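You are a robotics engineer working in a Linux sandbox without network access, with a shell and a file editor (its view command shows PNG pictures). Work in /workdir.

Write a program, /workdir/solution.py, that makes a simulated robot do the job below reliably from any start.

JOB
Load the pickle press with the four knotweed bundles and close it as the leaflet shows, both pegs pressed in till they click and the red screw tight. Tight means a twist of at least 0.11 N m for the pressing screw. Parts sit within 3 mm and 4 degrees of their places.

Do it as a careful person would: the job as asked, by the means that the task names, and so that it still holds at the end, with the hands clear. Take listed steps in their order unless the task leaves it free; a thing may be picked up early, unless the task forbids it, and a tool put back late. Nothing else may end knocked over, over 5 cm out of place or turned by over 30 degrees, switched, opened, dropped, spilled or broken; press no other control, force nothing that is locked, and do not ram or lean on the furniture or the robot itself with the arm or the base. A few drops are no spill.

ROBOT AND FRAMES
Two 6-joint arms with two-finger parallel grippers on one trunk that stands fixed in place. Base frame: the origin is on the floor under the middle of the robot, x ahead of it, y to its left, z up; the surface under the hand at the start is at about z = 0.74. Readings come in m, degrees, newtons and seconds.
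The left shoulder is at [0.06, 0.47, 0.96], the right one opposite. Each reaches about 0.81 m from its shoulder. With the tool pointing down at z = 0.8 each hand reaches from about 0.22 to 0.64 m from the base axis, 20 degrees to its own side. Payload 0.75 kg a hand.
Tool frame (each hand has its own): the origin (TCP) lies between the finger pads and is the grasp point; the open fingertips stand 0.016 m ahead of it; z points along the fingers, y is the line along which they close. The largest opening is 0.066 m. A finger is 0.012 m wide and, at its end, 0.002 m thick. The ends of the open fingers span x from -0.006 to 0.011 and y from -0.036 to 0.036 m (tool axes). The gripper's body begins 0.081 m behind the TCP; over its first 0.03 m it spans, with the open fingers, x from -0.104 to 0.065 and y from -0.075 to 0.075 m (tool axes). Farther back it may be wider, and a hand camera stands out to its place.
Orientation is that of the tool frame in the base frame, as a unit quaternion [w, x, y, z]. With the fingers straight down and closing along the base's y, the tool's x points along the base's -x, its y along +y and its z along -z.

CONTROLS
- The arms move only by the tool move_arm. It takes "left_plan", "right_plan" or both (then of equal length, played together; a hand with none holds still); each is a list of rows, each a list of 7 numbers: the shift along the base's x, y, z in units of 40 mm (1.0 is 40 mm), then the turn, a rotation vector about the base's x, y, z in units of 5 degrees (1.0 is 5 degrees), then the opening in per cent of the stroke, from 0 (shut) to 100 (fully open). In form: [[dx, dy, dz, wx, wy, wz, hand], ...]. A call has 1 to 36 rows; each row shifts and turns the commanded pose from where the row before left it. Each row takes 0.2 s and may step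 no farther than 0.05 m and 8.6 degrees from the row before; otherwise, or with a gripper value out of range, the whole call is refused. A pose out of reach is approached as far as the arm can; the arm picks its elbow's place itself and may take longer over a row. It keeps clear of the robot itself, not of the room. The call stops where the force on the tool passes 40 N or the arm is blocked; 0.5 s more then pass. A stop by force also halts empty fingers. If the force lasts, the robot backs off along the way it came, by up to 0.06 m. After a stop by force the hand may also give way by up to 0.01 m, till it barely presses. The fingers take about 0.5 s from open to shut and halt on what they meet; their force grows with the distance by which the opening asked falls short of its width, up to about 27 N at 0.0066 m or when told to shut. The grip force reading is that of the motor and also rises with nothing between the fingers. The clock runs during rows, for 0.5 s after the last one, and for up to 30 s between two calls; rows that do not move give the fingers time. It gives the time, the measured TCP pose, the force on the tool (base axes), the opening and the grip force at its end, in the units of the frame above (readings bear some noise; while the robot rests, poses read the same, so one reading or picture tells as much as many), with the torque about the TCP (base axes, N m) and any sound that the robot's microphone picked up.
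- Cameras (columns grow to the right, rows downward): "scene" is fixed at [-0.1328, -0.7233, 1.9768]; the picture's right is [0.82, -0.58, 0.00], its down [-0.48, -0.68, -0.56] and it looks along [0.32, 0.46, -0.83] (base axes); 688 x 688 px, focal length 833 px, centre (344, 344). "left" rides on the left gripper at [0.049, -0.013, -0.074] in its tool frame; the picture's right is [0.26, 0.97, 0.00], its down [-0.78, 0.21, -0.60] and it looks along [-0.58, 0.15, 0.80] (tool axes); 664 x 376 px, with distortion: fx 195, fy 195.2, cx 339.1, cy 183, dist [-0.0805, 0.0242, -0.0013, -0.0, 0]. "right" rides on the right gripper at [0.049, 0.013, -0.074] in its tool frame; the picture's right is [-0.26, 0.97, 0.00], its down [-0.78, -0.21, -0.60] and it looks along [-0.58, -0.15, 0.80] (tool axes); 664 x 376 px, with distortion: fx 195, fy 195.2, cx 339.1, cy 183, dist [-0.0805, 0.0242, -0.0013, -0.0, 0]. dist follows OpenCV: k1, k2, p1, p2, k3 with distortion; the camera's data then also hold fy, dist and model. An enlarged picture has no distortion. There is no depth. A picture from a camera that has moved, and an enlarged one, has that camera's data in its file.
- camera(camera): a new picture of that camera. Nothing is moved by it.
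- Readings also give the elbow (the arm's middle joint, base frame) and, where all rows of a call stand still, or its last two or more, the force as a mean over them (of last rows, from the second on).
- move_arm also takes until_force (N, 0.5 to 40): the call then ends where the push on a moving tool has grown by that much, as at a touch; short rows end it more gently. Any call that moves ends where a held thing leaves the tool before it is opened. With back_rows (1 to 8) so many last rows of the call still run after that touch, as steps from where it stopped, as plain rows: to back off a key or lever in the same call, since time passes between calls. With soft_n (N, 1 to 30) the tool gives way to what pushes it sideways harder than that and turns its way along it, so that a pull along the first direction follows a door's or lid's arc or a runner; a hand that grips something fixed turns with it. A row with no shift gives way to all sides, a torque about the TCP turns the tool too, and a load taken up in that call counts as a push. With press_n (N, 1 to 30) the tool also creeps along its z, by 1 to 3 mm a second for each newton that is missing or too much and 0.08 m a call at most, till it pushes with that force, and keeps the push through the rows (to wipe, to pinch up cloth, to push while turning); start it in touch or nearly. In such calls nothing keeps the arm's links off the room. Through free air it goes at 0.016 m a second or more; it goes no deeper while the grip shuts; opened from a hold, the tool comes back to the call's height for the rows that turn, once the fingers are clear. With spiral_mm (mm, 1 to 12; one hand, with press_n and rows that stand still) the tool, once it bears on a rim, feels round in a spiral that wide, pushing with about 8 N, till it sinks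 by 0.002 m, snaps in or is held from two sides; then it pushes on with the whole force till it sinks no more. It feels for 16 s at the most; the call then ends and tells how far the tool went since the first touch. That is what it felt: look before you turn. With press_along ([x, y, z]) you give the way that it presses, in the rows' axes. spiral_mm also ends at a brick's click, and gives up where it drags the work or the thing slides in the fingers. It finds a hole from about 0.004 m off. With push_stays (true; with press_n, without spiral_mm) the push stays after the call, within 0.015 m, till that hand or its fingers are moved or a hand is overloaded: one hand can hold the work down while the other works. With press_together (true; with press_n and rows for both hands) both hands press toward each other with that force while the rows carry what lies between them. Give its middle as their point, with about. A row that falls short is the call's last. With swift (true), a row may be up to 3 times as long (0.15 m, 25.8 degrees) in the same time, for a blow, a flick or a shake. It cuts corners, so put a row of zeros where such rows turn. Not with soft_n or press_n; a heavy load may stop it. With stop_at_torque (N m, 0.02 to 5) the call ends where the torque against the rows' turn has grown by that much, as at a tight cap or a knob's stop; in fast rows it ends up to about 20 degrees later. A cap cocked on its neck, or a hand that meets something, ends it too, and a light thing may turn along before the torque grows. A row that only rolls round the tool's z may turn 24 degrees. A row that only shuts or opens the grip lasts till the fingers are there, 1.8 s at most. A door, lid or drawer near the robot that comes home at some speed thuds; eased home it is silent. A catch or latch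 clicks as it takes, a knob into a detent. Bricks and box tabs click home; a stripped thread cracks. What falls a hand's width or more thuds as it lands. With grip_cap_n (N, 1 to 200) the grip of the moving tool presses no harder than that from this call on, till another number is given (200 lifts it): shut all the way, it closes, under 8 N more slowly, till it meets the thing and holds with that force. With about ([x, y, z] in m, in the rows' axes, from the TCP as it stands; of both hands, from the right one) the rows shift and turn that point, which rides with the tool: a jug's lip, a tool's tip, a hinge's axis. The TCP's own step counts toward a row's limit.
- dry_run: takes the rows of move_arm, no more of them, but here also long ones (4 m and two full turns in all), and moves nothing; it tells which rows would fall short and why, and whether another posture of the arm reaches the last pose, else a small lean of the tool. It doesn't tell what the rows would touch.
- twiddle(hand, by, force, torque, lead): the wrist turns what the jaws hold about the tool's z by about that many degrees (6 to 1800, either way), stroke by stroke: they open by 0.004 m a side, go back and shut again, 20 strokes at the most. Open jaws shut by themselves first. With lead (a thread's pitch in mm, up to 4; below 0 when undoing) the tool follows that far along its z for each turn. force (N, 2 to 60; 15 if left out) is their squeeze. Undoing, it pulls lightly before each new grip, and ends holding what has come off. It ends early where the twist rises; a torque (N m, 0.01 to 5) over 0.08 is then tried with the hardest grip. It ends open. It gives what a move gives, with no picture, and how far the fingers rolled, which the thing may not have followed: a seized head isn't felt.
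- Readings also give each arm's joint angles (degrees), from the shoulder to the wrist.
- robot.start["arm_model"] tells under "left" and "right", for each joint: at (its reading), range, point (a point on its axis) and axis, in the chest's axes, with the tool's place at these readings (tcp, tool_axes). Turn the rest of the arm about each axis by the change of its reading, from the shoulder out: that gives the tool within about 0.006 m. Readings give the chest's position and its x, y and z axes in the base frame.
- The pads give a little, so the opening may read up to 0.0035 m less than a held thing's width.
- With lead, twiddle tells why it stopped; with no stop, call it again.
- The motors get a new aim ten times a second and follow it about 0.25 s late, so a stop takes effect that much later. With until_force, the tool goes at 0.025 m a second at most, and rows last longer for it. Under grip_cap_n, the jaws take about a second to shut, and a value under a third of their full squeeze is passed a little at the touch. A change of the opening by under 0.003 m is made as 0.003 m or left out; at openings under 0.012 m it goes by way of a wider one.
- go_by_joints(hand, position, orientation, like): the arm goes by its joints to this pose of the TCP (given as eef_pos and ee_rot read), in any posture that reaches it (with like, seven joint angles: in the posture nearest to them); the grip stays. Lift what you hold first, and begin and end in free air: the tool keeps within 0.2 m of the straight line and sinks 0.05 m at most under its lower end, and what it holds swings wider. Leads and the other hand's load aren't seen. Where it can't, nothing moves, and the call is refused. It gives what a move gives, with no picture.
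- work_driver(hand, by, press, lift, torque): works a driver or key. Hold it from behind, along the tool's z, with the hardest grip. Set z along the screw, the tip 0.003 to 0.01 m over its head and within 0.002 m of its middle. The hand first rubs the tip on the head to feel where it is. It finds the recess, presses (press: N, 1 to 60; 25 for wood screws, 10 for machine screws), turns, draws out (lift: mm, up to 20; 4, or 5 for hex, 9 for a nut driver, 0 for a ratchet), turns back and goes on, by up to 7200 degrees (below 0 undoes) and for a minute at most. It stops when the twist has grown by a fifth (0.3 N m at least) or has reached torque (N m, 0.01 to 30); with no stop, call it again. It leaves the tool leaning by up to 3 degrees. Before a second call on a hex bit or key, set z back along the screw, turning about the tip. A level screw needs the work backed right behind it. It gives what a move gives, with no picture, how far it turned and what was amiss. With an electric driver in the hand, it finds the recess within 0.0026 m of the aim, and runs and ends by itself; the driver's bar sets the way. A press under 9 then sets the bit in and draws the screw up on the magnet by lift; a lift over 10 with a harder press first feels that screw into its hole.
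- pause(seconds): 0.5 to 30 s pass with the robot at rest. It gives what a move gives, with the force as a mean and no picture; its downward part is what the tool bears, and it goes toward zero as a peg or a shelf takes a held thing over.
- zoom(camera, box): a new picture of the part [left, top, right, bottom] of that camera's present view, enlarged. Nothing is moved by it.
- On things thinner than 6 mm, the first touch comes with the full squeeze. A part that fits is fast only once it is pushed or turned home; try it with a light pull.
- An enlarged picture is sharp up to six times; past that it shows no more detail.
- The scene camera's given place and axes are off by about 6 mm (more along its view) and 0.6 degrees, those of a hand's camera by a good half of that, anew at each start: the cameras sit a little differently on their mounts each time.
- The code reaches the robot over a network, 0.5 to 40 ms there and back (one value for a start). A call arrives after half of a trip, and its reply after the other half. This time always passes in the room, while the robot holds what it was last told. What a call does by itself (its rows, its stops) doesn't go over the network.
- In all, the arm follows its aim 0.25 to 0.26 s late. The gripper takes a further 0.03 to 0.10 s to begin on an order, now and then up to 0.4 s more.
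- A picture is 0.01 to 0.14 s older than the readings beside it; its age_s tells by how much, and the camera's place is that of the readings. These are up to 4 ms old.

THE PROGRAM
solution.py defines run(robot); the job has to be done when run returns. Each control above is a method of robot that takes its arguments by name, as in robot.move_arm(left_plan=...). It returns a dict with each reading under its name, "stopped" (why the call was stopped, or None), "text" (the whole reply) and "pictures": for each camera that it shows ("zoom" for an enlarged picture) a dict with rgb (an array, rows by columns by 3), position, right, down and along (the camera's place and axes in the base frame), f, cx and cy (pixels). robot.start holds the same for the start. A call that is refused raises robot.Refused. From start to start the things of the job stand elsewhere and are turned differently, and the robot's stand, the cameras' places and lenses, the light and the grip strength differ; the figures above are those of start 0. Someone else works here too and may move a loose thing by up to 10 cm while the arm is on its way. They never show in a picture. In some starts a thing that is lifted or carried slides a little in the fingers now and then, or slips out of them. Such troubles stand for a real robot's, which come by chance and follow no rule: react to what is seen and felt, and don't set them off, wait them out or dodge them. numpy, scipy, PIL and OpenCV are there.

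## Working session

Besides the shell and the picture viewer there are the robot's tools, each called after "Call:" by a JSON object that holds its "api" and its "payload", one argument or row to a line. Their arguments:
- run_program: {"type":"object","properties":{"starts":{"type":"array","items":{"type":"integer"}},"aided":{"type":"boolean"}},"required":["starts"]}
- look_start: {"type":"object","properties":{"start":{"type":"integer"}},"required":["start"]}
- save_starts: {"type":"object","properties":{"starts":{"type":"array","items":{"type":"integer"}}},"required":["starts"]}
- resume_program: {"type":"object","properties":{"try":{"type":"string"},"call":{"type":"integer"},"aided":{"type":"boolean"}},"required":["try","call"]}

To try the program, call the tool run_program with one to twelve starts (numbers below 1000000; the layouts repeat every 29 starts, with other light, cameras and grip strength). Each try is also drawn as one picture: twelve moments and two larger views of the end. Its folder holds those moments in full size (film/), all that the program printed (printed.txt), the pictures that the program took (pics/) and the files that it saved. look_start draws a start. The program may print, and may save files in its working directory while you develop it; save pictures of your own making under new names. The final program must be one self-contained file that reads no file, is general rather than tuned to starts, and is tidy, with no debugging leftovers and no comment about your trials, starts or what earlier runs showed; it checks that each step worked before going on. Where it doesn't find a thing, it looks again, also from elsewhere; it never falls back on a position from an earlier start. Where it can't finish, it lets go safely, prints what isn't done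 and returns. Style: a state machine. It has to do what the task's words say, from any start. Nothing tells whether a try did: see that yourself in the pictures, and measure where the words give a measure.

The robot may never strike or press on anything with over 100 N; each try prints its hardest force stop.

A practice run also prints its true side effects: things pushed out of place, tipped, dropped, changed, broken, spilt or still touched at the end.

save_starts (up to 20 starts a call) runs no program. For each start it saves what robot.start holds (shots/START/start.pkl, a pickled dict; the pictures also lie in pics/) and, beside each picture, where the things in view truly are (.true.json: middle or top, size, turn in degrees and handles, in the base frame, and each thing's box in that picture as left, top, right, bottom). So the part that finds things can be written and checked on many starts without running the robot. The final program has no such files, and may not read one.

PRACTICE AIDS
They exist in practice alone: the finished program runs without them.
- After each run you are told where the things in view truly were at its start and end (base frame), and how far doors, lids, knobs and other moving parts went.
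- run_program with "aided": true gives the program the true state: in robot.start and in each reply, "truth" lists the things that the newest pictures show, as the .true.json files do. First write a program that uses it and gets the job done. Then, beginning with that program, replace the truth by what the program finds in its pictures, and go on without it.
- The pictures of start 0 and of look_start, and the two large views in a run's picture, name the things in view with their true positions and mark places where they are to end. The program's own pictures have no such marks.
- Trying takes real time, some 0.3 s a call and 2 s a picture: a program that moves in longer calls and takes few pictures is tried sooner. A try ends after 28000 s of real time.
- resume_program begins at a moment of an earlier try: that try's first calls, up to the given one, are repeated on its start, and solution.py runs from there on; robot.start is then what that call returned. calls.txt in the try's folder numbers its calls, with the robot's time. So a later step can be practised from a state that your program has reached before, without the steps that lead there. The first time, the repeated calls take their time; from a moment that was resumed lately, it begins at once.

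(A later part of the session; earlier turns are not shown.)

```bash
cd /workdir; cat src/g_planner.py src/h_skills.py | head -c 29000
```

```text
# ---------------------------------------------------------------- grasps and ways

DOWN = spin(Y, 180)


class Grasp:
    """A way to hold a shape: the tool's pose in the shape's frame, the width held and the opening to come with.

    The fingers pinch at spot (mm), back mm from their tips. They start out pointing down on the resting shape
    and closing along y; yaw turns them, roll tips them sideways and lean swings them about their closing line.
    snap is the roll that is added as the shape turns its faces to the closing fingers.
    freed is the opening with which to let go, if less than that to come with.
    cost tells how ill the grasp suits fitting the thing into the press.
    """

    def __init__(self, spot, back, width, opening, yaw=0, lean=0, roll=0, snap=0, freed=np.inf, cost=0.0,
                 rest=np.eye(4)):
        def tool(rolled):
            return (pose(rest[:3, :3].T) @ shift(*spot) @ spin(UP, yaw) @ DOWN @ spin(X, rolled) @ spin(Y, lean)
                    @ shift(-2.6, 0, back - 16))

        self.tool, self.snap = tool(roll), tool(roll) @ inverse(tool(roll + snap))
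        self.width, self.opening, self.cost = width * MM, opening * MM, cost
        self.freed = min(freed, opening) * MM
        self.yaw, self.lean, self.roll = yaw, lean, roll

    def narrowed(self):
        """This grasp for tight places: less wide open and less deep."""
        other = copy(self)
        other.tool, other.opening = backed(self.tool, 1.5), min(self.opening, self.width + 4.5 * MM)
        other.freed = min(self.freed, other.opening)
        return other


def flat_grasps(spot, back, width, opening, yaws):
    return [Grasp(spot, back, width, opening, yaw, lean) for yaw in yaws for lean in range(-45, 46, 9)]


def knob_grasps(height, width):
    """On a round knob. With the fingers closing lengthwise the camera sees both ends of the tub."""
    return [Grasp((0, 0, height), 6, width, width + 18, yaw, lean, cost=1.5 * np.cos(np.radians(yaw)) ** 2)
            for yaw in range(0, 360, 30) for lean in range(-45, 46, 9)]


def bundle_grasps(back, play):
    """Across the middle, tipped sideways onto the flats; or upright, in the middle or off it."""
    grasps = []
    for yaw in (90, -90):
        for lean in range(-48, 49, 8):
            grasps += [Grasp((0, 0, 0), back, 27.3, 27.3 + play, yaw, lean, 23 * side, 6 * side, 31.5, cost=1)
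                       for side in (-1, 1)]
            grasps += [Grasp((0, y, 0), max(back + 1, 3), 29, 29 + 1.5 * play, yaw, lean, freed=34, cost=abs(y) / 30)
                       for y in (-30, 0, 30)]
    return grasps


def lying_grasps(spot, back, width, opening, yaw, leans=range(-48, 49, 8), rolls=(0,), fitting=False):
    """On a lying peg or screw, both ways round. One for fitting leans over the head and has the camera on the stem."""
    return [Grasp(spot, back, width, opening, yaw + flip, lean * way, roll, rest=PEG.rest,
                  cost=((lean - 38) / 20) ** 2 if fitting and way == 1 and lean >= 16 else np.inf)
            for flip, way in ((0, 1), (180, -1)) for lean in leans for roll in rolls]


GRASPS = {
    TUB: [grasp for y in (-52, 52) for grasp in flat_grasps((0, y, 58), 12, 4, 26, (0, 180))],
    GRID: flat_grasps((0, 0, 19), 8, 12, 32, (90, -90)),
    PLATE: knob_grasps(14.5, 28),
    LID: knob_grasps(19.5, 38),
    BUNDLE: bundle_grasps(4, 8),
    PEG: (lying_grasps((0, -1.5, 0), 4, 20, 33, -90, rolls=(-18, 0, 18), fitting=True)
          + lying_grasps((0, 7.9, 0), 4, 30.8, 43, 0)
          + lying_grasps((0, 16, 0), 3.5, 8.9, 19, -90, range(-48, 1, 8))),
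    SCREW: (lying_grasps((0, -0.6, 0), 5, 56, 66, -90, fitting=True)
            + lying_grasps((0, 15.3, 0), 5, 48.6, 62, 0)
            + lying_grasps((0, 24, 0), 5, 14.4, 27, -90, range(-48, 17, 8))
            + lying_grasps((21.5, -0.6, 0), 5, 15.8, 29, 0, range(0, 49, 8))
            + lying_grasps((-21.5, -0.6, 0), 5, 15.8, 29, 180, range(0, 49, 8))),
}
BAY_GRASPS = bundle_grasps(0, 4.5)
HAND_POINTS = np.vstack([lattice(piece, 22 * MM) for piece in HAND_BODY])
BODY_MARGIN = 5 * MM


@lru_cache(maxsize=64)
def finger_points(opening):
    pieces = [piece.reshape(2, 2, 2, 3).swapaxes(0, 2) for piece in fingers(opening, (0, 24))]
    coarse = [piece.reshape(2, 2, 2, 3) for piece in fingers(opening, (24, 56))] + finger_roots(opening)
    return np.vstack([lattice(piece, 6 * MM) for piece in pieces] + [lattice(piece, 12 * MM) for piece in coarse])


def stalk_distance(at, points):
    """Distance from points to a bundle."""
    x, y, z = abs(apply(inverse(at), points)).T
    return np.max([np.maximum(0.866 * x + 0.5 * z, z) - 13.7 * MM, np.hypot(x, z) - 15 * MM, y - 45 * MM], axis=0)


class Room:
    """What the hands have to keep clear of: the table and some shapes at their poses."""

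    def __init__(self, obstacles):
        self.obstacles = obstacles

    def distance(self, points):
        """The least distance of each set of points (the last but one axis) from anything."""
        nearest = points[..., 2] - TABLE
        for shape, at in self.obstacles:
            close = norm(points - at[:3, 3]) < shape.radius + 0.04
            if close.any():
                found = (stalk_distance(at, points[close]) if shape is BUNDLE
                         else box_distance(at, shape.boxes, points[close]))
                nearest[close] = np.minimum(nearest[close], found)
        return nearest.min(-1)

    def leeway(self, points):
        """The least distance of each set of points from anything but the boards' decks, as seen from above."""
        corner, cell = np.array([-0.2, -1.0]), 2 * MM
        plan = np.ones((1000, 700), np.uint8)
        for shape, at in self.obstacles:
            for piece in shape.blocks[shape in BOARDS:]:
                cv2.fillConvexPoly(plan, cv2.convexHull(np.int32((apply(at, piece)[:, :2] - corner) / cell)), 0)
        x, y = np.moveaxis(np.int32((points[..., :2] - corner) / cell), -1, 0)
        return cell * cv2.distanceTransform(plan, cv2.DIST_L2, 5)[y, x].min(-1)

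    def clearance(self, tools, opening, load=np.zeros((0, 3))):
        """The least gap at each of some tool poses; load holds the points of a held thing in the tool frame."""
        points = np.vstack([finger_points(opening), load])
        gaps = np.minimum(self.distance(apply(tools, points)), self.distance(apply(tools, HAND_POINTS)) - BODY_MARGIN)
        for shape, at in self.obstacles:
            close = (gaps < 15 * MM) & (norm(tools[:, :3, 3] - at[:3, 3]) < shape.radius + 0.04)
            if shape in (TUB, GRID) and close.any():
                brims = (apply(at, shape.brims) - tools[close, None, :3, 3]) @ tools[close, :3, :3]
                gaps[close] = np.minimum(gaps[close], finger_distance(brims, opening).min(1))
        return gaps


def backed(tools, mm):
    return tools @ shift(z=-mm)


def raised(tools, mm):
    return moved(tools, UP * mm * MM)


def strain(hand, tools, lift=30):
    """How awkward some tool poses and the ways to them are for an arm; infinite where it cannot do them."""
    postures = hand.arm.postures(hand.as_read(np.stack([tools, backed(tools, 45), raised(tools, lift)])))
    slack = hand.arm.slack(postures).min(0)
    swing = np.nan_to_num(np.ptp(postures, axis=0).max(-1), nan=99)
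    bend = np.nan_to_num(postures[..., 2].min(0))
    cost = (3 * np.exp(-np.maximum(slack, 0) / 8) + 8 * np.exp(-bend / 18)
            + (angle_between(tools[..., :3, 2], -UP) / 45) ** 2)
    return np.where((slack > 0) & (swing < 45), cost, np.inf)


def crowding(gaps):
    return np.where(gaps > -1.5 * MM, 2 * np.exp(-np.maximum(gaps, -2 * MM) / (2.5 * MM)), np.inf)


def pick_cost(room, tool, grasp):
    return crowding(room.clearance(np.array([backed(tool, mm) for mm in (0, 10, 25)]), grasp.opening).min())


def place_cost(room, tool, grasp):
    held = room.clearance(np.array([raised(tool, mm) for mm in (0, 15, 35)]), grasp.width)
    freed = room.clearance(np.array([backed(tool, mm) for mm in (0, 12, 30)]), grasp.freed)
    return 2.5 * crowding(min(held.min(), freed.min()))


class Plan:
    """One hand takes a thing with a grasp and puts it at one of some goals, given by its index."""

    def __init__(self, hand, grasp, choice, cost):
        self.hand, self.grasp, self.choice, self.cost = hand, grasp, choice, cost


def cheapest(bounds, extra, limit=400):
    """The index with the least sum of a cheap bound and a dear extra cost, and that sum."""
    best, least = None, np.inf
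    for flat in np.argsort(bounds, axis=None)[:limit]:
        index = np.unravel_index(flat, bounds.shape)
        if not bounds[index] < least - 0.1:
            break
        cost = bounds[index] + extra(*index)
        if cost < least:
            best, least = index, cost
    return best, least


class Planner:
    """Weighs the ways to move a shape about a room. Tables of costs have a row per hand and a column per grasp."""

    def __init__(self, room, hands, grasps):
        self.room, self.hands, self.grasps = room, hands, grasps
        self.tools = np.array([grasp.tool for grasp in grasps])
        self.misfits = np.array([grasp.cost for grasp in grasps])

    def strains(self, poses, lift=30):
        return np.array([strain(hand, poses[..., None, :, :] @ self.tools, lift) for hand in self.hands])

    def pick_cost(self, at, g):
        return pick_cost(self.room, at @ self.tools[g], self.grasps[g])

    def place_cost(self, at, g):
        return place_cost(self.room, at @ self.tools[g], self.grasps[g])

    def takes(self, thing):
        """The costs of taking a thing from where it lies; grasps like those that missed it cost more."""
        costs = self.strains(thing.pose)
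        for g in np.flatnonzero(np.isfinite(costs).any(0)):
            costs[:, g] += self.pick_cost(thing.pose, g)
        for hand, missed in thing.misses:
            apart = np.array([gap(missed, thing.pose @ tool) for tool in self.tools]) / [20 * MM, 25]
            costs[self.hands.index(hand)] += 3 * np.exp(-norm(apart) ** 2) + 0.5 * (apart[:, 0] < 2)
        return costs

    def puts(self, goals, lift, surcharges):
        """The least costs of putting it at one of the goals, and which goal that is."""
        bounds = self.strains(goals, lift) + self.misfits + np.reshape(surcharges, (-1, 1))
        costs = np.full((len(self.hands), len(self.grasps)), np.inf)
        choices = np.zeros(costs.shape, int)
        crowded = lru_cache(maxsize=None)(lambda goal, g: self.place_cost(goals[goal], g))
        for h, g in np.ndindex(costs.shape):
            index, costs[h, g] = cheapest(bounds[h, :, g], lambda goal: crowded(goal, g))
            choices[h, g] = index[0] if index else 0
        return costs, choices

    def direct(self, takes, puts):
        costs = takes + puts[0]
        h, g = np.unravel_index(costs.argmin(), costs.shape)
        return Plan(self.hands[h], self.grasps[g], puts[1][h, g], costs[h, g])

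    def relay(self, takes, puts, stages, stranded):
        """The plan to set the shape down at a stage from which it goes on best, or else at the least stranded cost."""
        strains, legs = self.strains(stages), {}
        bounds = (strains + takes[:, None]).min((0, 2)) + np.minimum((strains + puts[0][:, None]).min((0, 2)), stranded)

        def excess(s):
            legs[s], first = cheapest(strains[:, s] + takes, lambda _, g: self.place_cost(stages[s], g), 12)
            second = cheapest(strains[:, s] + puts[0], lambda _, g: self.pick_cost(stages[s], g), 12)[1]
            return first + min(second, stranded[s]) - bounds[s]

        index, cost = cheapest(bounds, excess, 60)
        if index is None:
            return Plan(None, None, None, np.inf)
        h, g = legs[index[0]]
        return Plan(self.hands[h], self.grasps[g], index[0], cost)


def free_way(room, hand, target):
    """Postures that lead a hand to a target pose clear of everything, as low as that allows."""
    arm, load = hand.arm, hand.load_points()
    start, goal = arm.goal, arm.postures(hand.as_read(target))
    if arm.slack(goal) < -5:
        raise Setback(f"the {arm.side} arm cannot reach there")
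    ends = arm.poses(np.array([start, goal]))
    opening = max(arm.width, arm.opening)
    gaps = room.clearance(np.array([hand.true(end) for end in ends]), opening, load)
    inward = unit((arm.shoulder - ends[:, :3, 3]) * [1, 1, 0])
    detours = [(lift, pull) for lift in (0, 0.025, 0.05, 0.09, 0.15) for pull in (0, 0.06, 0.14, -0.05)]
    narrow = []
    for lift, pull in [(None, 0), *detours]:
        corners = [start, goal]
        if lift is not None:
            rise = ends[:, 2, 3].max() + lift - ends[:, 2, 3]
            corners[1:1] = arm.postures(moved(ends, rise[:, None] * UP + pull * inward))
            if arm.slack(np.array(corners[1:3])).min() < -5:
                continue
        path = np.vstack([np.linspace(a, b, int((abs(b - a) * [3, 3, 2, 1, 1, 0.7]).max() / 7) + 2)
                          for a, b in zip(corners, corners[1:])])
        tools = arm.poses(path)
        needed = (gaps - 2 * MM + 0.25 * norm(tools[:, None, :3, 3] - ends[:, :3, 3])).min(1)
        needed = np.minimum(needed, 30 * MM if hand.load else 20 * MM)
        found = room.clearance(np.array([hand.true(tool) for tool in tools]), opening, load)
        if (found >= needed).all():
            return corners[1:]
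        if (found >= np.minimum(needed, np.clip(gaps.min() - 2 * MM, 4 * MM, 10 * MM))).all():
            narrow.append((np.maximum(needed - found, 0).sum(), corners[1:]))
    if not narrow:
        raise Setback(f"the {arm.side} hand has no free way")
    return min(narrow, key=lambda way: way[0])[1]


# ---------------------------------------------------------------- handling things

class Worker:
    """Finds, takes, carries and sets down the things on the table."""

    def __init__(self, robot, things):
        self.robot, self.things = robot, things
        self.hands = [Hand(robot, side) for side in ("left", "right")]
        self.scene = Camera(robot, "scene", camera_pose(robot.start["pictures"]["scene"]))
        self.eyes = Eyes([self.scene, *self.hands], things)
        self.map = self.eyes.map
        self.parked, self.blocked_spots = set(), []
        self.fumbles, self.chance = 0, np.random.default_rng(0)

    def other(self, hand):
        return self.hands[1 - self.hands.index(hand)]

    def station(self):
        """The frame on the table midway between the boards, with its y towards the bundle board."""
        left, right = (next(thing.pose[:3, 3] for thing in self.things if thing.shape is shape) for shape in BOARDS)
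        return pose(align(Y, (left - right) * [1, 1, 0]), np.r_[(left + right)[:2] / 2, TABLE])

    def room(self, *ignored):
        """The room for planning with both arms folded away, and without some things."""
        obstacles = [(ROBOT_BODY, np.eye(4))]
        if all(thing.known for thing in self.things if thing.shape in BOARDS):
            obstacles.append((NEXT_TABLE, self.station()))
        for thing in self.things:
            if not isinstance(thing.root, Hand) and thing not in ignored and thing.root not in ignored:
                at = thing.pose if thing.known else thing.last_seen if thing.local is None else None
                obstacles += [] if at is None else [(thing.shape, at)]
        return Room(obstacles)

    def room_for(self, hand):
        """All that is in a hand's way just now."""
        other = self.other(hand)
        return Room(self.room().obstacles + other.obstacles(other.pose) + other.burden(other.pose))

    def clearances(self, hand, tools, room=None):
        """The least gap that a hand and its load would have at some tool poses; minus infinity out of reach."""
        gaps = np.full(len(tools), -np.inf)
        within = hand.arm.slack(hand.arm.postures(hand.as_read(tools))) > -3
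        opening = max(hand.arm.width, hand.arm.opening)
        gaps[within] = (room or self.room_for(hand)).clearance(tools[within], opening, hand.load_points())
        return gaps

    # -- moving

    def check(self, hand, got_through=True):
        """Make sure after a move that it was not stopped and that the load is still there."""
        load = hand.load
        if load and hand.arm.width < max(0.9 * hand.grasp.width - 6 * MM, 0.5 * MM):
            self.map.forget(load)
            hand.load, load.last_seen[2, 3] = None, TABLE + load.shape.rest[2, 3]
            raise Setback(f"the {load.name} slipped out of the fingers")
        if not got_through:
            raise Setback(f"the {hand.name} arm was held back: {hand.arm.trouble}")

    def line(self, hand, target):
        self.check(hand, hand.arm.line(hand.as_read(target)))

    def settle(self, hand, start, target, **limits):
        self.check(hand, hand.arm.settle(hand.as_read(start), hand.as_read(target), **limits))

    def retreat(self, hand):
        """Draw a hand out from among things, upwards or backwards."""
        back, options = -hand.pose[:3, 2], []
        for way in (UP, unit(UP + back), back):
            tools = np.array([moved(hand.pose, mm * MM * way) for mm in range(0, 121, 10)])
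            gaps = np.minimum(self.clearances(hand, tools), 14 * MM)
            end = gaps.argmax()
            options.append((gaps[end] + 3 * np.minimum(gaps[:end + 1], MM).sum() - 3 * MM * (end + 1), end, tools[end]))
        _, end, target = max(options, key=lambda option: option[0])
        if end:
            self.line(hand, target)

    def travel(self, hand, target):
        self.parked.discard(hand)
        hand.arm.trim = np.zeros(6)
        try:
            corners = free_way(self.room_for(hand), hand, target)
        except Setback:
            self.retreat(hand)
            corners = free_way(self.room_for(hand), hand, target)
        self.check(hand, hand.arm.follow(corners + corners[-1:] * 2))

    def park(self, hand):
        """Fold an arm back, off the table and out of the scene camera's way."""
        if hand not in self.parked:
            inward = -np.sign(hand.arm.shoulder[1])
            rest = moved(spin(UP, 80 * inward) @ DOWN, hand.arm.shoulder + [0.03, 0.23 * inward, 0.04])
            self.travel(hand, hand.true(rest))
            self.parked.add(hand)

    # -- looking

    def look(self, hand, thing):
        """See a loose thing from where a hand is. If it is no longer in its place, look round for it."""
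        if self.eyes.observe(hand, thing):
            return
        middle = thing.pose[:2, 3]
        self.map.forget(thing)
        self.eyes.search(hand, [thing], np.array([middle - 0.13, middle + 0.13]))
        raise Setback(f"the {thing.name} is not where it was")

    def face(self, hand, thing, near, toll=2.0):
        """Go to a free pose about a working pose from which a hand sees a thing well; toll weighs its distance."""
        across = unit(near[:3, 1] * [1, 1, 0])
        offsets = np.array([up * UP + side * across + ahead * np.cross(UP, across) for up in (0, 0.03, 0.07, 0.12)
                            for side in np.linspace(-0.1, 0.1, 5) for ahead in np.linspace(-0.12, 0.12, 7)])
        tools = np.array([moved(near, offset) for offset in offsets])
        free = self.clearances(hand, tools) > 6 * MM
        if not free.any():
            raise Setback(f"the {hand.name} hand has nowhere to look from")
        merits = self.eyes.shares(hand, tools[free], thing, thing.pose) - toll * norm(offsets[free])
        self.travel(hand, tools[free][merits.argmax()])

    def posts(self, hand, point, room):
        """Free poses from which an empty hand's camera bears on a point, and how awkward each is."""
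        bearing = np.degrees(np.arctan2(*(point - hand.arm.shoulder)[1::-1]))
        options = [(abs(swing) / 300 + abs(slope - 42) / 100 + distance / 500,
                    moved(spin(UP, bearing + swing) @ spin(Y, slope - 75) @ DOWN, point)
                    @ spin(Y, -15) @ shift(z=-distance - 74) @ spin(Y, 15) @ shift(-49, 0, 74))
                   for swing in range(-60, 61, 20) for slope in (30, 42, 54) for distance in (150, 190, 240)]
        costs, tools = (np.array(part) for part in zip(*options))
        hand.arm.opening = Arm.OPEN
        free = self.clearances(hand, tools, room) > 35 * MM
        return tools[free], costs[free]

    def inspect(self, thing):
        """Take a fresh look at a loose thing from near by. Returns the hand that looked."""
        spot = thing.pose[:2, 3]
        for hand in sorted(self.hands, key=lambda hand: norm(hand.arm.shoulder[:2] - spot)):
            if hand.load:
                continue
            self.park(self.other(hand))
            tools, costs = self.posts(hand, np.r_[spot, TABLE + 0.04], self.room_for(hand))
            if len(tools):
                whim = self.chance.uniform(0, 0.12 * self.fumbles, len(costs))
                self.travel(hand, tools[(costs + whim - 3 * tools[:, 2, 3]).argmin()])
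                self.map.loosen(thing, spread((3, 3, 1), 3))
                self.look(hand, thing)
                return hand
        raise Setback(f"no hand can look at the {thing.name}")

    def lookouts(self):
        """The hands and free tool poses from which to look down on the table."""
        found = []
        for hand in self.hands:
            if not hand.load:
                shoulder, hand.arm.opening = hand.arm.shoulder, Arm.OPEN
                tools = np.array([
                    moved(spin(UP, bearing), shoulder) @ shift(reach, 0, rise) @ spin(UP, swing) @ spin(Y, -tilt) @ DOWN
                    for bearing in -np.sign(shoulder[1]) * np.arange(-20, 61, 16) for reach in (250, 330, 410, 490)
                    for rise in (-30, 30) for swing in (-70, -35, 0, 35, 70) for tilt in (0, 20)])
                found.append((hand, tools[self.clearances(hand, tools, self.room()) > 40 * MM]))
        return found

    def likelihoods(self, thing, spots):
        """How likely a missing thing is to lie at each of some spots."""
        if thing.last_seen is not None:
            return 0.03 + np.exp(-(norm(spots[:, :2] - thing.last_seen[:2, 3]) / 0.12) ** 2)
        return np.where((spots[:, 1] > 0) == (thing.shape in (BUNDLE, BUNDLE_BOARD, GRID)), 1, 0.25)

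    def find(self):
        """Look for all things whose places are not known: with the scene camera, then from the hands."""
        def missing():
            return [thing for thing in self.things if thing.local is None]

        if not missing():
            return
        for hand in self.hands:
            if not hand.load:
                self.park(hand)
        leniency = min(0.1 + 0.02 * self.fumbles, 0.25)
        if self.eyes.search(self.scene, missing(), WORK_AREA, leniency):
            return
        spots = np.array([(x, y, TABLE + 0.015) for x in np.arange(0.26, 0.85, 0.04) for y in np.arange(-0.62, 0.67, 0.04)])
        views = [(hand, tool, chances) for hand, tools in self.lookouts()
                 for tool, chances in zip(tools, self.eyes.chances(hand, tools, spots))]
        unsearched = self.chance.uniform(1 / (1 + self.fumbles), 1, len(spots))
        for _ in range(min(8, len(views))):
            weights = unsearched * sum(self.likelihoods(thing, spots) for thing in missing())
            hand, tool, chances = views.pop(np.argmax([view[2] @ weights for view in views]))
            self.park(self.other(hand))
            self.travel(hand, tool)
            shown = spots[chances > 0, :2]
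            if self.eyes.search(hand, missing(), np.array([shown.min(0) - 0.04, shown.max(0) + 0.04]), leniency):
                return
            unsearched *= 1 - 0.9 * chances
        raise Setback("not found: " + ", ".join(thing.name for thing in missing()))

    # -- taking and letting go

    def take(self, plan, thing, lift=25):
        """Pick a thing up as planned, by some mm, and see how it lies in the fingers."""
        hand, grasp = plan.hand, plan.grasp

        def tool(back):
            return backed(thing.pose @ grasp.tool, back)

        self.park(self.other(hand))
        self.retreat(hand)
        hand.arm.grip(grasp.opening)
        thing.misses.append((hand, thing.pose @ grasp.tool))
        self.face(hand, thing, tool(70), 1.5)
        self.look(hand, thing)
        self.travel(hand, tool(45))
        self.settle(hand, tool(45), tool(28), within=2 * MM, tries=2)
        self.look(hand, thing)
        self.settle(hand, tool(32), tool(18), within=MM, tries=4)
        self.line(hand, tool(0))
        if norm(hand.arm.lag()) > 4 * MM:
            self.line(hand, tool(45))
            self.map.loosen(thing, spread((4, 4, 1), (1, 1, 6)))
            raise Setback(f"the fingers met something on the way to the {thing.name}")
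        self.eyes.observe(hand, thing)
        seen = inverse(hand.pose) @ thing.pose
        width = hand.arm.grip(0)
        if not -4.5 * MM < width - grasp.width < 4 * MM or width < 0.5 * MM:
            hand.arm.grip(max(grasp.opening, width + 5 * MM))
            self.line(hand, tool(45))
            self.map.loosen(thing, spread((8, 8, 1), (2, 2, 10)))
            raise Setback(f"the fingers did not close on the {thing.name} as they should")
        thing.misses.clear()
        planned = inverse(grasp.tool)
        hand.grasp, self.fumbles = copy(grasp), 0
        self.hold(hand, thing, nudged(planned, twist_to(planned, seen) * [1, 0, 1, 0, 1, 0]) @ grasp.snap)
        self.line(hand, raised(hand.pose, lift))
        self.see_load(hand, hand)

    def hold(self, hand, thing, local):
        """Note that the fingers have closed on a thing, about at a pose in the tool frame."""
        play = 1.2 + 0.04 / thing.shape.radius
        self.map.enter(thing, hand.pose @ local, spread((1, 0.5, 1), play, hand.pose), beside=hand, carrier=hand)
        hand.load = thing

    def see_load(self, camera, hand):
        """Measure how a hand's load lies in its fingers. Tells whether the camera could make it out."""
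        self.map.loosen(hand.load, spread((0.35, 0.1, 0.35), (0.2, 0.4, 0.2), hand.pose))
        return self.eyes.observe(camera, hand.load)

    def lower(self, hand, target, heights, give=3.0):
        """Go down through some heights (mm) over a tool pose till the hand trails by give (mm). Tells its height."""
        for height, most in np.broadcast(heights, give):
            self.line(hand, raised(target, height))
            if -hand.arm.lag()[2] > most * MM:
                break
        return (hand.pose[2, 3] - target[2, 3]) / MM

    def release(self, hand):
        """Open the fingers. The load stays on the map as a loose thing."""
        self.map.enter(hand.load, hand.load.pose, spread(0, 0), beside=hand.load)
        hand.load = None
        hand.arm.grip(max(hand.grasp.freed, hand.arm.width + 4 * MM))

    def let_go(self, hand):
        tool = hand.pose
        self.release(hand)
        self.line(hand, backed(tool, 45))

    def stages(self, thing, xs=range(-130, 121, 42), ys=range(-480, 481, 48), step=30):
        """Poses in which a thing would lie flat and free on the table or a board."""
        shape, station, found = thing.shape, self.station(), []
        for x in xs:
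            for y in ys:
                for yaw in range(0, shape.period, step):
                    at = station @ shift(x, y) @ spin(UP, yaw) @ shape.rest
                    outline = apply(at, grown(shape.skin, 10 * MM))
                    heights = self.eyes.support(outline)
                    if (np.ptp(heights) == 0 and apply(inverse(station), outline)[:, 0].min() > -0.17
                            and all(norm(at[:2, 3] - spot) > 0.025 for spot in self.blocked_spots)):
                        found.append(moved(at, UP * (heights[0] - TABLE)))
        found = np.reshape(found, (-1, 4, 4))
        leeway = self.room(thing).leeway(apply(found, shape.skin))
        found = found[leeway >= min(18 * MM, leeway.max(initial=0) - 4 * MM)]
        return np.vstack([found, found @ spin(UP, 180)]) if shape.period == 180 else found

    def set_down(self, hand, goal):
        """Lay the load down at a free place."""
        thing = hand.load

        def tool(height):
            return raised(goal @ inverse(thing.local), height)

        self.park(self.other(hand))
        self.travel(hand, tool(32))
        self.see_load(hand, hand)
        self.settle(hand, tool(32), tool(18), within=2 * MM, tries=2)
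        self.see_load(hand, hand)
        if self.lower(hand, tool(0), (8, 4, 0, -3, -6, -9, -12), (5, 5, 3, 3, 3, 3, 3)) > 5 + len(self.blocked_spots):
            self.blocked_spots.append(goal[:2, 3])
            self.line(hand, tool(32))
            raise Setback(f"the {thing.name} met something on the way down")
        self.map.loosen(thing, spread((0, 0, 2), 0))
        self.map.touch(thing, goal[2, 3])
        self.line(hand, hand.pose)
        self.let_go(hand)
        thing.local = pose(goal[:3, :3], np.r_[thing.pose[:2, 3], goal[2, 3]])
        self.map.loosen(thing, spread((3, 3, 0.5), (1, 1, 4)))
```

```bash
cd /workdir; cat src/g_planner.py src/h_skills.py | tail -c +29001
```

```text
    def onward(self, hand, goals, lift, surcharges=0):
        """The plan for putting a load, as it now lies in the fingers, at one of some goals."""
        hand.grasp.tool = inverse(hand.load.local)
        planner = Planner(self.room(), [hand], [hand.grasp])
        planner.misfits[:] = 0
        return planner.direct(0, planner.puts(goals, lift, surcharges))

    def put_aside(self, hand):
        """Set a load down near the middle of the table."""
        stages = self.stages(hand.load)
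        plan = self.onward(hand, stages, 32, 8 * norm(stages[:, :2, 3] - self.station()[:2, 3]))
        if np.isinf(plan.cost):
            raise Setback(f"there is no place to put the {hand.load.name} down")
        self.set_down(hand, stages[plan.choice])

    def put_down_here(self, hand):
        """Lower a load onto whatever is under it."""
        with suppress(Setback):
            self.lower(hand, hand.pose, range(-6, -200, -6), 5)
        if hand.load:
            self.let_go(hand)

    def first_leg(self, thing, goals, lift, surcharges, toll):
        """How best to take a loose thing towards one of some goals, and where to set it down on the way, if at all.

        Setting it down has to save more than the toll.
        """
        for grasps in (GRASPS[thing.shape], [grasp.narrowed() for grasp in GRASPS[thing.shape]]):
            planner = Planner(self.room(thing), self.hands, grasps)
            takes, puts = planner.takes(thing), planner.puts(goals, lift, surcharges)
            plan = planner.direct(takes, puts)
            if plan.cost >= 9 and np.isfinite(takes).any():
                stages = self.stages(thing)
                relay = planner.relay(takes, puts, stages, 30 + 50 * norm(stages[:, :2, 3] - goals[0, :2, 3]))
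                if relay.cost + toll < plan.cost:
                    return relay, stages[relay.choice]
            if np.isfinite(plan.cost):
                return plan, None
        self.inspect(thing)
        raise Setback(f"no hand can bring the {thing.name} to its place")

    def fetch(self, thing, goals, lift, surcharges=0):
        """Get a thing into a hand that can put it at one of some goals, by way of the table if need be."""
        for hand in self.hands:
            if hand.load is thing and self.fumbles < 3:
                self.see_load(hand, hand)
                plan = self.onward(hand, goals, lift, surcharges)
                if plan.cost < 12:
                    return plan
            if hand.load:
                self.put_aside(hand)
        for toll in (1, 4, 10):
            plan, stage = self.first_leg(thing, goals, lift, surcharges, toll)
            self.take(plan, thing)
            if stage is not None:
                self.set_down(plan.hand, stage)
                continue
            revised = self.onward(plan.hand, goals, lift, surcharges)
            if np.isfinite(revised.cost):
                return revised
            distance, angle = gap(plan.grasp.tool, revised.grasp.tool)
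            if distance < 4 * MM and angle < 9:
                return plan
            self.put_aside(plan.hand)
        raise Setback(f"the {thing.name} does not come to lie handily")
```

```bash
cd /workdir; cat src/e_map.py src/f_eyes.py
```

```text
# ---------------------------------------------------------------- cameras and the map of the table

class Thing:
    """Something on the table. Its pose is relative to its carrier (a hand or another thing) if it has one."""

    def __init__(self, name, shape):
        self.name, self.shape = name, shape
        self.carrier, self.local = None, None
        self.last_seen, self.misses = None, []

    @property
    def pose(self):
        return self.local if self.carrier is None else self.carrier.pose @ self.local

    @property
    def known(self):
        return self.local is not None and (self.carrier is None or self.carrier.known)

    @property
    def root(self):
        """The hand or loose thing with which it moves."""
        return self if self.carrier is None else getattr(self.carrier, "root", self.carrier)


class Camera:
    """A camera whose readings are off by `local`: a turn about, and a shift of, the frame that it rides on."""

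    known, carrier = True, None

    def __init__(self, robot, name, read):
        self.robot, self.name, self.read = robot, name, read
        self.lens = robot.start["pictures"][name]
        self.size = np.array(self.lens["rgb"].shape[1::-1])
        self.mount = inverse(read) @ camera_pose(self.lens)
        self.local = np.eye(4)

    def true(self, read):
        return pose(self.local[:3, :3] @ read[:3, :3], read[:3, 3] + self.local[:3, 3])

    def as_read(self, poses):
        out = moved(poses, -self.local[:3, 3])
        out[..., :3, :3] = self.local[:3, :3].T @ out[..., :3, :3]
        return out

    @property
    def pose(self):
        return self.true(self.read)

    def drift(self):
        """Covariance by which its error may have changed since this was last asked."""
        return np.zeros((6, 6))

    def track(self, place):
        """Take in the place that a picture gives for the camera."""

    def box_around(self, points):
        """The part of the plain picture that shows these points, or None."""
        seen = apply(inverse(self.pose @ self.mount), points)
        rays = seen[:, :2] / np.maximum(seen[:, 2:], 0.01)
        square = np.minimum((rays ** 2).sum(1, keepdims=True), 3.0)
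        first, second = self.lens.get("dist", (0, 0))[:2]
        pixels = rays * (1 + first * square + second * square ** 2) * self.lens["f"] + (self.lens["cx"], self.lens["cy"])
        low, high = np.clip(pixels.min(0) - 3, 0, self.size), np.clip(pixels.max(0) + 3, 0, self.size)
        if (high - low).min() < 6:
            return None
        half = np.maximum(high - low, self.size / 6) / 2
        middle = np.clip((low + high) / 2, half, self.size - half)
        return np.r_[middle - half, middle + half]

    def view(self, box=None):
        box = np.r_[0, 0, self.size] if box is None else box
        picture = self.robot.zoom(camera=self.name, box=[int(round(side)) for side in box])["pictures"]["zoom"]
        self.track(camera_pose(picture))
        return View.of(picture, self.pose @ self.mount)

    def wide_view(self):
        """The whole view at twice the plain picture's sharpness, pieced together from its quarters."""
        half = self.size // 2
        quarters = [self.view(np.r_[half * (i, j), half * (i + 1, j + 1)]) for j in (0, 1) for i in (0, 1)]
        whole = self.view()
        focal, centre, size = 2 * whole.focal, 2 * whole.centre + 0.5, 2 * whole.size
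        rgb = cv2.resize(whole.rgb, size, interpolation=cv2.INTER_CUBIC)
        for part in quarters:
            scale = focal / part.focal
            placing = np.column_stack([scale * np.eye(2), centre - scale * part.centre])
            cv2.warpAffine(part.rgb, placing, size, rgb, cv2.INTER_LINEAR, cv2.BORDER_TRANSPARENT)
        return View(rgb, focal, centre, whole.camera)

    def mask(self, view, held=False):
        """Hide from a view what the robot itself covers."""


class Hand(Camera):
    """An arm's gripper with its camera. Its pose is that of the tool."""

    def __init__(self, robot, side):
        self.arm = Arm(robot, side)
        super().__init__(robot, side, self.arm.tool)
        self.load, self.grasp = None, None
        self.last_posture = self.arm.posture
        self.pictured_reply, self.read_mount = None, None

    @property
    def read(self):
        return self.arm.tool

    @read.setter
    def read(self, tool):
        self.arm.tool, self.arm.posture = tool, self.arm.postures(tool)

    def track(self, place):
        """The arm creeps at rest; follow that from the first picture after its last move."""
        if self.pictured_reply is not self.arm.reply:
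            self.pictured_reply, self.read_mount = self.arm.reply, inverse(self.read) @ place
        self.read = place @ inverse(self.read_mount)

    def drift(self):
        change = np.nan_to_num(norm((self.arm.posture - self.last_posture) * [1, 1, 1, 1, 1, 0.4]))
        self.last_posture = self.arm.posture
        return spread(min(0.07 * change, 6.0), min(0.016 * change, 1.4))

    def load_points(self):
        """Points on what it holds, in the tool frame."""
        return apply(self.load.local, self.load.shape.skin) if self.load else np.zeros((0, 3))

    def obstacles(self, tool):
        """The shapes and poses of the hand and its arm when the tool is at a pose."""
        elbow, wrist = self.arm.joints(self.arm.postures(self.as_read(tool)))
        ends = (wrist, self.arm.shoulder) if np.isfinite(elbow).all() else ()
        return [(hand_shape(self.arm.width), tool)] + [(LIMB, pose(align(X, elbow - end), end)) for end in ends]

    def burden(self, tool):
        return [(self.load.shape, tool @ self.load.local)] if self.load else []

    def mask(self, view, held=False):
        view.hide(fingers(self.arm.width, margin=0.7) + finger_roots(self.arm.width), self.pose)
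        if self.load and not held:
            shape = self.load.shape
            view.hide([grown(piece, min(0.025 * shape.radius, 2 * MM)) for piece in shape.solids], self.load.pose)

    def calibrate(self):
        """Find where the camera really sits on the hand from the outline of the fingers."""
        tool, doubt, worst = np.eye(4), spread(3.5, 0.35), 1.0
        for opening in (Arm.OPEN, 0.03):
            width = self.arm.grip(opening)
            tips = Shape(-WHITE, fingers(width, (0, 30)))
            view = self.view(self.box_around(apply(self.pose, block(20, 500 * width + 20, (-14, 24)))))
            view.camera = self.mount
            heights = [shift(z=z) for z in range(-9, 10)]
            guess = Sweep(view, tips, 0.7 * MM, 0.1).peaks(heights, (X, Y), 10 * MM, points=90)[0][1]
            guess = guess if opening == Arm.OPEN else tool
            view.hide(fingers(width, (29, 64), 1.5), guess)
            fit = Fit(view, tips, tool, doubt, guess)
            tool, doubt, worst = fit.pose, fit.covariance, min(worst, fit.match)
        self.mount = inverse(tool) @ self.mount
        return worst > 0.65


class Map:
    """Keeps the things' poses and the cameras' errors in step with one another (a Kalman filter).

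    Each has six numbers in the state: the twist by which its local pose may be off, in its carrier's axes.
    """

    def __init__(self, cameras, things):
        self.slots = {item: slice(6 * i, 6 * i + 6) for i, item in enumerate([*cameras, *things])}
        self.covariance = np.zeros((6 * len(self.slots),) * 2)
        for camera in cameras:
            self.loosen(camera, spread(6, 3.5) if isinstance(camera, Hand) else spread(9, 0.7))

    @staticmethod
    def _axes(carrier):
        return np.eye(6) if carrier is None else np.kron(np.eye(2), carrier.pose[:3, :3])

    def loosen(self, item, covariance):
        axes = self._axes(item.carrier)
        self.covariance[self.slots[item], self.slots[item]] += axes.T @ covariance @ axes

    def _riding(self, item, point):
        """How the state moves a frame at point that is fixed to item."""
        rows = np.zeros((6, len(self.covariance)))
        while item is not None:
            lever = np.eye(6)
            lever[:3, 3:] = np.cross(np.eye(3), point - item.pose[:3, 3]).T
            rows[:, self.slots[item]] = lever @ self._axes(item.carrier)
            item = item.carrier
        return rows

    def enter(self, thing, at, covariance, beside=None, carrier=None):
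        """Put a thing on the map, loose or with a carrier; beside names what its pose was reckoned from."""
        slot = self.slots[thing]
        rows = self._axes(carrier).T @ (self._riding(beside, at[:3, 3]) - self._riding(carrier, at[:3, 3]))
        shared = rows @ self.covariance
        own = shared @ rows.T
        self.covariance[slot], self.covariance[:, slot] = shared, shared.T
        self.covariance[slot, slot] = own
        thing.carrier, thing.local = carrier, at if carrier is None else inverse(carrier.pose) @ at
        self.loosen(thing, covariance)

    @staticmethod
    def forget(thing):
        thing.last_seen, thing.carrier, thing.local = thing.pose, None, None

    def height_doubt(self, camera):
        """What a camera's error adds to the covariance of a guess that a thing lies flat at some height."""
        self.loosen(camera, camera.drift())
        own = self.covariance[self.slots[camera], self.slots[camera]]
        return np.diag(np.diag(own) * [0, 0, 2, 1, 1, 0])

    def doubt(self, camera, thing):
        """Covariance of a thing's pose as seen from a camera, and the rows that give it."""
        for item in (camera, thing.root):
            if isinstance(item, Hand):
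                self.loosen(item, item.drift())
        point = thing.pose[:3, 3]
        rows = self._riding(thing, point) - self._riding(camera, point)
        ray = point - (camera.pose @ camera.mount)[:3, 3]
        ragged = thing.shape.ragged
        flaws = spread(0.15 + 1.0 * norm(ray), 0.3 + ragged * np.array([45, 45, 5]), pose(align(UP, ray)))
        flaws[:3, :3] += np.outer(ray, ray) * (0.003 + 0.4 * MM / thing.shape.radius + ragged) ** 2
        return rows @ self.covariance @ rows.T + flaws, rows

    def absorb(self, fit, prior, rows):
        gain = self.covariance @ rows.T @ np.linalg.inv(prior)
        self._correct(gain @ fit.twist, gain @ (prior - fit.covariance) @ gain.T)

    def touch(self, thing, height):
        """Take in that a thing was felt to be at a height."""
        shared = self.covariance @ self._riding(thing, thing.pose[:3, 3])[2]
        gain = shared / (self._riding(thing, thing.pose[:3, 3])[2] @ shared + MM ** 2)
        self._correct(gain * (height - thing.pose[2, 3]), np.outer(gain, shared))

    def _correct(self, change, learnt):
        self.covariance -= learnt
        self.covariance = (self.covariance + self.covariance.T) / 2
        for item, slot in self.slots.items():
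            if item.local is not None:
                item.local = nudged(item.local, change[slot])


# ---------------------------------------------------------------- finding things

WORK_AREA = np.array([[0.16, -0.68], [0.9, 0.72]])
LEAST_MARKED = {TUB: 0.6, GRID: 0.7, PLATE: 0.45, LID: 0.6, BUNDLE: 0.45}


class Eyes:
    """Takes pictures of things and keeps the map up to date."""

    def __init__(self, cameras, things):
        self.cameras, self.things = cameras, things
        self.map = Map(cameras, things)

    def support(self, points):
        """Height of the table or board under each point."""
        heights = np.full(len(points), TABLE)
        for board in self.things:
            if board.shape in BOARDS and board.known:
                over = (abs(apply(inverse(board.pose), points)[:, :2]) < board.shape.boxes[0, 1, :2]).all(1)
                heights[over] = BOARD_TOP
        return heights

    def resting(self, shape, at, level=True):
        """The pose of a thing that lies about there, and the covariance of that guess."""
        heights = np.array([TABLE])
        if shape not in (*BOARDS, LEAFLET):
            heights = self.support(apply(at, grown(shape.points, 3 * MM)))
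        at = moved(at, UP * (heights.mean() + shape.rest[2, 3] - at[2, 3]))
        lean = 6 if shape.radius < 0.06 else 2.5
        if level and np.ptp(heights) == 0:
            return at, spread((60, 60, 0.6), (0.4, 0.4, 30)) + spread(0, (0, 0, 7 * (shape is SCREW)), at)
        return at, spread((60, 60, 5), (lean, lean, 30))

    def _clear(self, camera, view, thing):
        """Mark in a view what may stand in front of a thing."""
        camera.mask(view, held=thing is not None and thing.carrier is camera)
        view.blockers = [(other.pose, other.shape.opaque) for other in self.things
                         if other.known and other is not thing and other.shape not in BOARDS
                         and other.carrier is not camera]
        view.blockers += [(at, shape.boxes) for shape, at in self._robot_parts(camera)]
        return view

    def _robot_parts(self, camera):
        """The shapes and poses of the parts of the robot that may come between a camera and the table."""
        return [(ROBOT_BODY, np.eye(4))] + [part for hand in self.cameras if isinstance(hand, Hand) and hand is not camera
                                            for part in hand.obstacles(hand.pose)]

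    def picture(self, camera, thing, poses, margin):
        """A close view that shows a thing at any of some poses and a margin (m) round it, or None."""
        points = apply(np.array(poses), thing.shape.bounds).reshape(-1, 1, 3)
        box = camera.box_around((points + margin * np.array([X, -X, Y, -Y])).reshape(-1, 3))
        if box is None:
            return None
        view = camera.view(box)
        distance = norm(poses[0][:3, 3] - view.camera[:3, 3])
        return self._clear(camera, view.coarser(distance / thing.shape.grain), thing)

    @staticmethod
    def seek(view, shape, poses, span, axes=(X, Y)):
        """The pose that suits a view best, among some poses shifted by up to span along two axes."""
        distance = norm(poses[0][:3, 3] - view.camera[:3, 3])
        step = max(span / 12, 2 * distance / view.focal)
        return Sweep(view, shape.guises[0], step, distance).peaks(poses, axes, span)[0][1]

    def scatter(self, view, shape, expected, prior):
        """A few poses that suit a view, out of many that are spread over a prior."""
        ray = unit(expected[:3, 3] - view.camera[:3, 3])
        twists = np.random.default_rng(0).multivariate_normal(np.zeros(6), 2 * prior, (3, 16))
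        twists[..., :3] = (twists[..., :3] @ ray)[..., None] * ray
        span = np.clip(3 * np.sqrt(np.linalg.eigvalsh(prior[:3, :3])[-1]), 6 * MM, 0.04)
        return [self.seek(view, shape, [nudged(expected, twist) for twist in group], span, align(UP, ray).T[:2])
                for group in twists]

    def measure(self, camera, thing, expected, prior, span, swing):
        """Fit a thing in a close picture, seeking it within span (m) and swing (degrees) on the level."""
        shape = thing.shape
        count = int(np.radians(swing) * shape.radius / max(span / 6, 2 * MM))
        poses = [turned(expected, UP, angle) for angle in np.linspace(-swing, swing, 2 * count + 3)[1:-1]]
        view = self.picture(camera, thing, poses, max(span + 2 * MM, 8 * MM + 0.15 * shape.radius))
        return view and Fit.best(view, shape, expected, prior, (None, self.seek(view, shape, poses, span)))

    @staticmethod
    def convincing(fit, shape):
        return fit is not None and fit.merit() >= shape.fair - 0.23 and fit.shown >= 0.06 and fit.surprise < 6

    def _astray(self, view, thing, prior):
        """How far a thing may have slid or tipped unnoticed, and where a view suggests that it is then."""
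        shape, at = thing.shape, thing.pose
        if isinstance(thing.carrier, Hand):
            tool, swivel = thing.carrier.pose, shape in (PLATE, LID)
            pinch, slide = tool @ shift(2.6, 0, 10), 4 + 0.1 * norm(thing.local[:3, 3]) / MM
            poses = [pinch @ spin(Y, pitch) @ inverse(pinch) @ at @ spin(UP, yaw)
                     for pitch in range(-18, 19, 6) for yaw in (range(-20, 21, 5) if swivel else [0])]
            return (spread((slide, 0.6, slide), (1.5, 8, 1.5), tool) + spread(0, (0, 0, 8 * swivel), at),
                    [self.seek(view, shape, group, 9 * MM, tool[:3, ::2].T[:2]) for group in (poses, [at])])
        if thing.carrier and shape is SCREW:
            return spread(3, (3, 3, 40)), [self.seek(view, shape, [turned(at, UP, yaw) for yaw in range(-90, 90, 6)], 8 * MM)]
        doubt = spread((4, 4, 5), (4, 4, 4))
        return doubt, self.scatter(view, shape, at, prior + doubt)

    def observe(self, camera, thing, firm=False):
        """Look for a thing where the map has it, or unless firm, near there. Corrects the map; tells if it is there."""
        shape = thing.shape
        for _ in range(2):
            prior, rows = self.map.doubt(camera, thing)
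            span = np.clip(3 * np.sqrt(np.linalg.eigvalsh(prior[:2, :2])[-1]), 3 * MM, 0.05)
            swing = np.clip(3 * np.degrees(np.sqrt(prior[5, 5])), 1, 25)
            fit = self.measure(camera, thing, thing.pose, prior, span, swing)
            if fit is None:
                return False
            if fit.match < shape.fair and thing.carrier is not camera:
                guesses = self.scatter(fit.view, shape, thing.pose, prior)
                fit = max(fit, Fit.best(fit.view, shape, thing.pose, prior, guesses), key=Fit.merit)
            if (fit.match < shape.fair or fit.surprise > 3.5) and not firm:
                doubt, guesses = self._astray(fit.view, thing, prior)
                other = Fit.best(fit.view, shape, thing.pose, prior + doubt, [fit.pose, *guesses])
                gain = other.merit() - fit.merit() + 0.1 * (fit.surprise > 3.5)
                seated = isinstance(thing.carrier, Thing) and shape in (GRID, PLATE)
                if gain > 0.4 * (1 - shape.fair) + 0.03 + 0.07 * seated and other.match > shape.fair - 0.1:
                    self.map.loosen(thing, doubt)
                    fit, prior = other, prior + doubt
            if not self.convincing(fit, shape):
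                return False
            self.map.absorb(fit, prior, rows)
            if span < 0.4 * shape.radius:
                break
        return True

    def pinpoint(self, hand, thing, point):
        """Bring a hand's camera into step with the part of a thing round a point. Tells whether that is there."""
        box = hand.box_around(point + block(24, 24, 12))
        if box is None:
            return False
        view = hand.view(box)
        ray = point - view.camera[:3, 3]
        view = self._clear(hand, view.coarser(norm(ray) / (0.17 * MM)), thing)
        self.map.loosen(hand, spread((1.2, 1.2, 0.2), 0, pose(align(UP, ray))))
        prior, rows = self.map.doubt(hand, thing)
        fit = Fit(view, thing.shape, thing.pose, prior)
        if fit.match > 0.6:
            self.map.absorb(fit, prior, rows)
        return fit.match > 0.6

    def _sketch(self, hand, thing=None):
        """An empty view from a hand, with what would be in its way."""
        blank = np.zeros((*hand.size[::-1] // 2, 3), np.uint8)
        return self._clear(hand, View(blank, hand.lens["f"] / 2.1, hand.size / 4, hand.pose @ hand.mount), thing)

    def shares(self, hand, tools, thing, at, blockers=()):
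        """How much of a thing's outline at a pose a hand would see from each of some tool poses."""
        view, shares = self._sketch(hand, thing), []
        view.blockers += [(place, shape.opaque) for shape, place in blockers]
        for tool in tools:
            view.camera = tool @ hand.mount
            shown, whole = (len(view.outline(thing.shape, at, 3, whole)[0]) for whole in (False, True))
            shares.append(min(shown / max(whole, 1), 0.92))
        return np.array(shares)

    def chances(self, hand, tools, spots):
        """How likely a hand is to notice a small thing at each of some spots, from each of some tool poses."""
        view = self._sketch(hand)
        view.hidden = cv2.dilate(view.hidden, np.ones((15, 15), np.uint8))
        view.blockers = [(thing.pose, thing.shape.boxes) for thing in self.things
                         if thing.known and thing.shape in (TUB, LIDDED_TUB, LEAFLET)]
        chances = np.zeros((len(tools), len(spots)))
        for row, tool in zip(chances, tools):
            view.camera = tool @ hand.mount
            shown = np.flatnonzero(view.inside(view.project(spots), 10))
            x, y = view.project(spots[shown]).astype(int).T
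            shown = shown[(view.hidden[y, x] == 0) & ~view.blocked(spots[shown])]
            row[shown] = np.clip((0.47 - norm(spots[shown] - view.camera[:3, 3])) / 0.14, 0, 1)
        return chances

    def candidates(self, view, shape, area):
        """Likely poses (score, pose) of a shape lying within an area, the best first."""
        eye = view.camera[:3, 3]
        cell = np.clip(0.3 * (eye[2] - TABLE), 0.06, 0.36)
        step = max(2 * MM, shape.radius / (36 if shape is TUB else 22))
        yaws = np.arange(0, shape.period, min(np.degrees(2 * step / shape.radius), 12))
        counts = np.ceil((area[1] - area[0]) / cell).astype(int)
        half = (area[1] - area[0]) / counts / 2
        sweeps, found, clutter = {}, [], 0.8 * (shape is PEG)
        for index in np.ndindex(*counts):
            middle = np.r_[area[0] + (2 * np.array(index) + 1) * half, TABLE + 4 * MM]
            seen = apply(inverse(view.camera), middle)
            if seen[2] < 0.04 or not view.inside(view.pixels(seen), -cell * view.focal / seen[2] / 2):
                continue
            band = round(2 * np.log2(seen[2]))
            if band not in sweeps:
                sweeps[band] = Sweep(view, shape, step, 2 ** (band / 2))
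            poses = [moved(spin(UP, yaw) @ shape.rest, middle) for yaw in yaws]
            found += sweeps[band].peaks(poses, (X, Y), half.max(), 6, 24 if shape.radius < 0.06 else 48, clutter)
        return sorted((peak for peak in found if peak[0] > 0.28 - 0.13 * clutter), key=lambda peak: -peak[0])

    def _taken(self, shape, at):
        """Whether a pose lies off the table or where something else is known to be."""
        boards, border = shape in BOARDS, min(0.7 * shape.radius, 0.12)
        if (at[:2, 3] < WORK_AREA[0] + border).any() or (at[:2, 3] > WORK_AREA[1] - border).any():
            return True
        return any(box_distance(other.pose, other.shape.boxes, at[:3, 3])
                   < (60 if boards else 9 if other.shape is shape else 2) * MM
                   for other in self.things if other.known and (other.shape in BOARDS) == boards)

    def examine(self, camera, thing, at):
        """Take a close look at a candidate. Tells how much better than fair it suits, the fit, and if it lies level."""
        shape = thing.shape
        expected, prior = self.resting(shape, at)
        fit = self.measure(camera, thing, expected, prior + self.map.height_doubt(camera),
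                           8 * MM + 0.13 * shape.radius, 20 if shape.radius < 0.06 else 4)
        if fit is None:
            return -np.inf, None, True
        options = [(fit, True)]
        for level, flip in [(False, 0)] + [(True, 180)] * (shape is PRESS_BOARD):
            guess = turned(fit.pose, UP, flip)
            expected, prior = self.resting(shape, guess, level)
            options.append((Fit.best(fit.view, shape, expected, prior + self.map.height_doubt(camera), [guess]), level))
        return max(((fit.match - shape.fair - 0.5 * max(0.8 - fit.shown, 0) - 0.07 * (not level) - (fit.surprise > 6)
                     - 0.6 * max(LEAST_MARKED.get(shape, 0) - fit.marked, 0), fit, level) for fit, level in options),
                   key=lambda verdict: verdict[0])

    def adopt(self, camera, thing, fit, level):
        """Put a thing on the map where a fit has it."""
        shape, found = thing.shape, fit.pose
        if shape.period == 180 and thing.last_seen is not None and found[:3, 0] @ thing.last_seen[:3, 0] < 0:
            found = found @ spin(UP, 180)
        flat = moved(spin(UP, yaw_of(found)) @ shape.rest, found[:3, 3])
        self.map.enter(thing, *self.resting(shape, flat, level))
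        prior, rows = self.map.doubt(camera, thing)
        self.map.absorb(Fit.best(fit.view, shape, thing.pose, prior, [found]), prior, rows)

    def search(self, camera, things, area, leniency=0.1):
        """Look over an area for things whose places are not known. Tells whether all were found."""
        for twin in self.things:
            if isinstance(camera, Hand) and twin.known and not twin.carrier and any(
                    twin.shape is thing.shape for thing in things):
                self.observe(camera, twin, firm=True)
        view = camera.wide_view()
        camera.mask(view)
        for shape, at in self._robot_parts(camera):
            view.hide(shape.solids, at)
        for shape in dict.fromkeys(thing.shape for thing in things):
            missing = [thing for thing in things if thing.shape is shape and not thing.known]
            for other in self.things:
                if missing and other.known and other.shape not in BOARDS:
                    view.hide(other.shape.solids if other.shape in (LEAFLET, BUNDLE) else other.shape.blocks, other.pose)
            tried, doubtful = [], []
            for _, at in self.candidates(view, shape, area) if missing else []:
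                if self._taken(shape, at) or any(norm(at[:3, 3] - spot) < 0.015 for spot in tried):
                    continue
                tried.append(at[:3, 3])
                quality, fit, level = self.examine(camera, missing[0], at)
                if quality > 0.04 and not self._taken(shape, fit.pose):
                    self.adopt(camera, missing.pop(0), fit, level)
                elif quality > -leniency:
                    doubtful.append((quality, fit, level))
                if not missing or len(tried) >= (9 if shape.radius < 0.06 else 6):
                    break
            for _, fit, level in sorted(doubtful, key=lambda verdict: -verdict[0]):
                if missing and not self._taken(shape, fit.pose):
                    self.adopt(camera, missing.pop(0), fit, level)
        return all(thing.known for thing in things)
```

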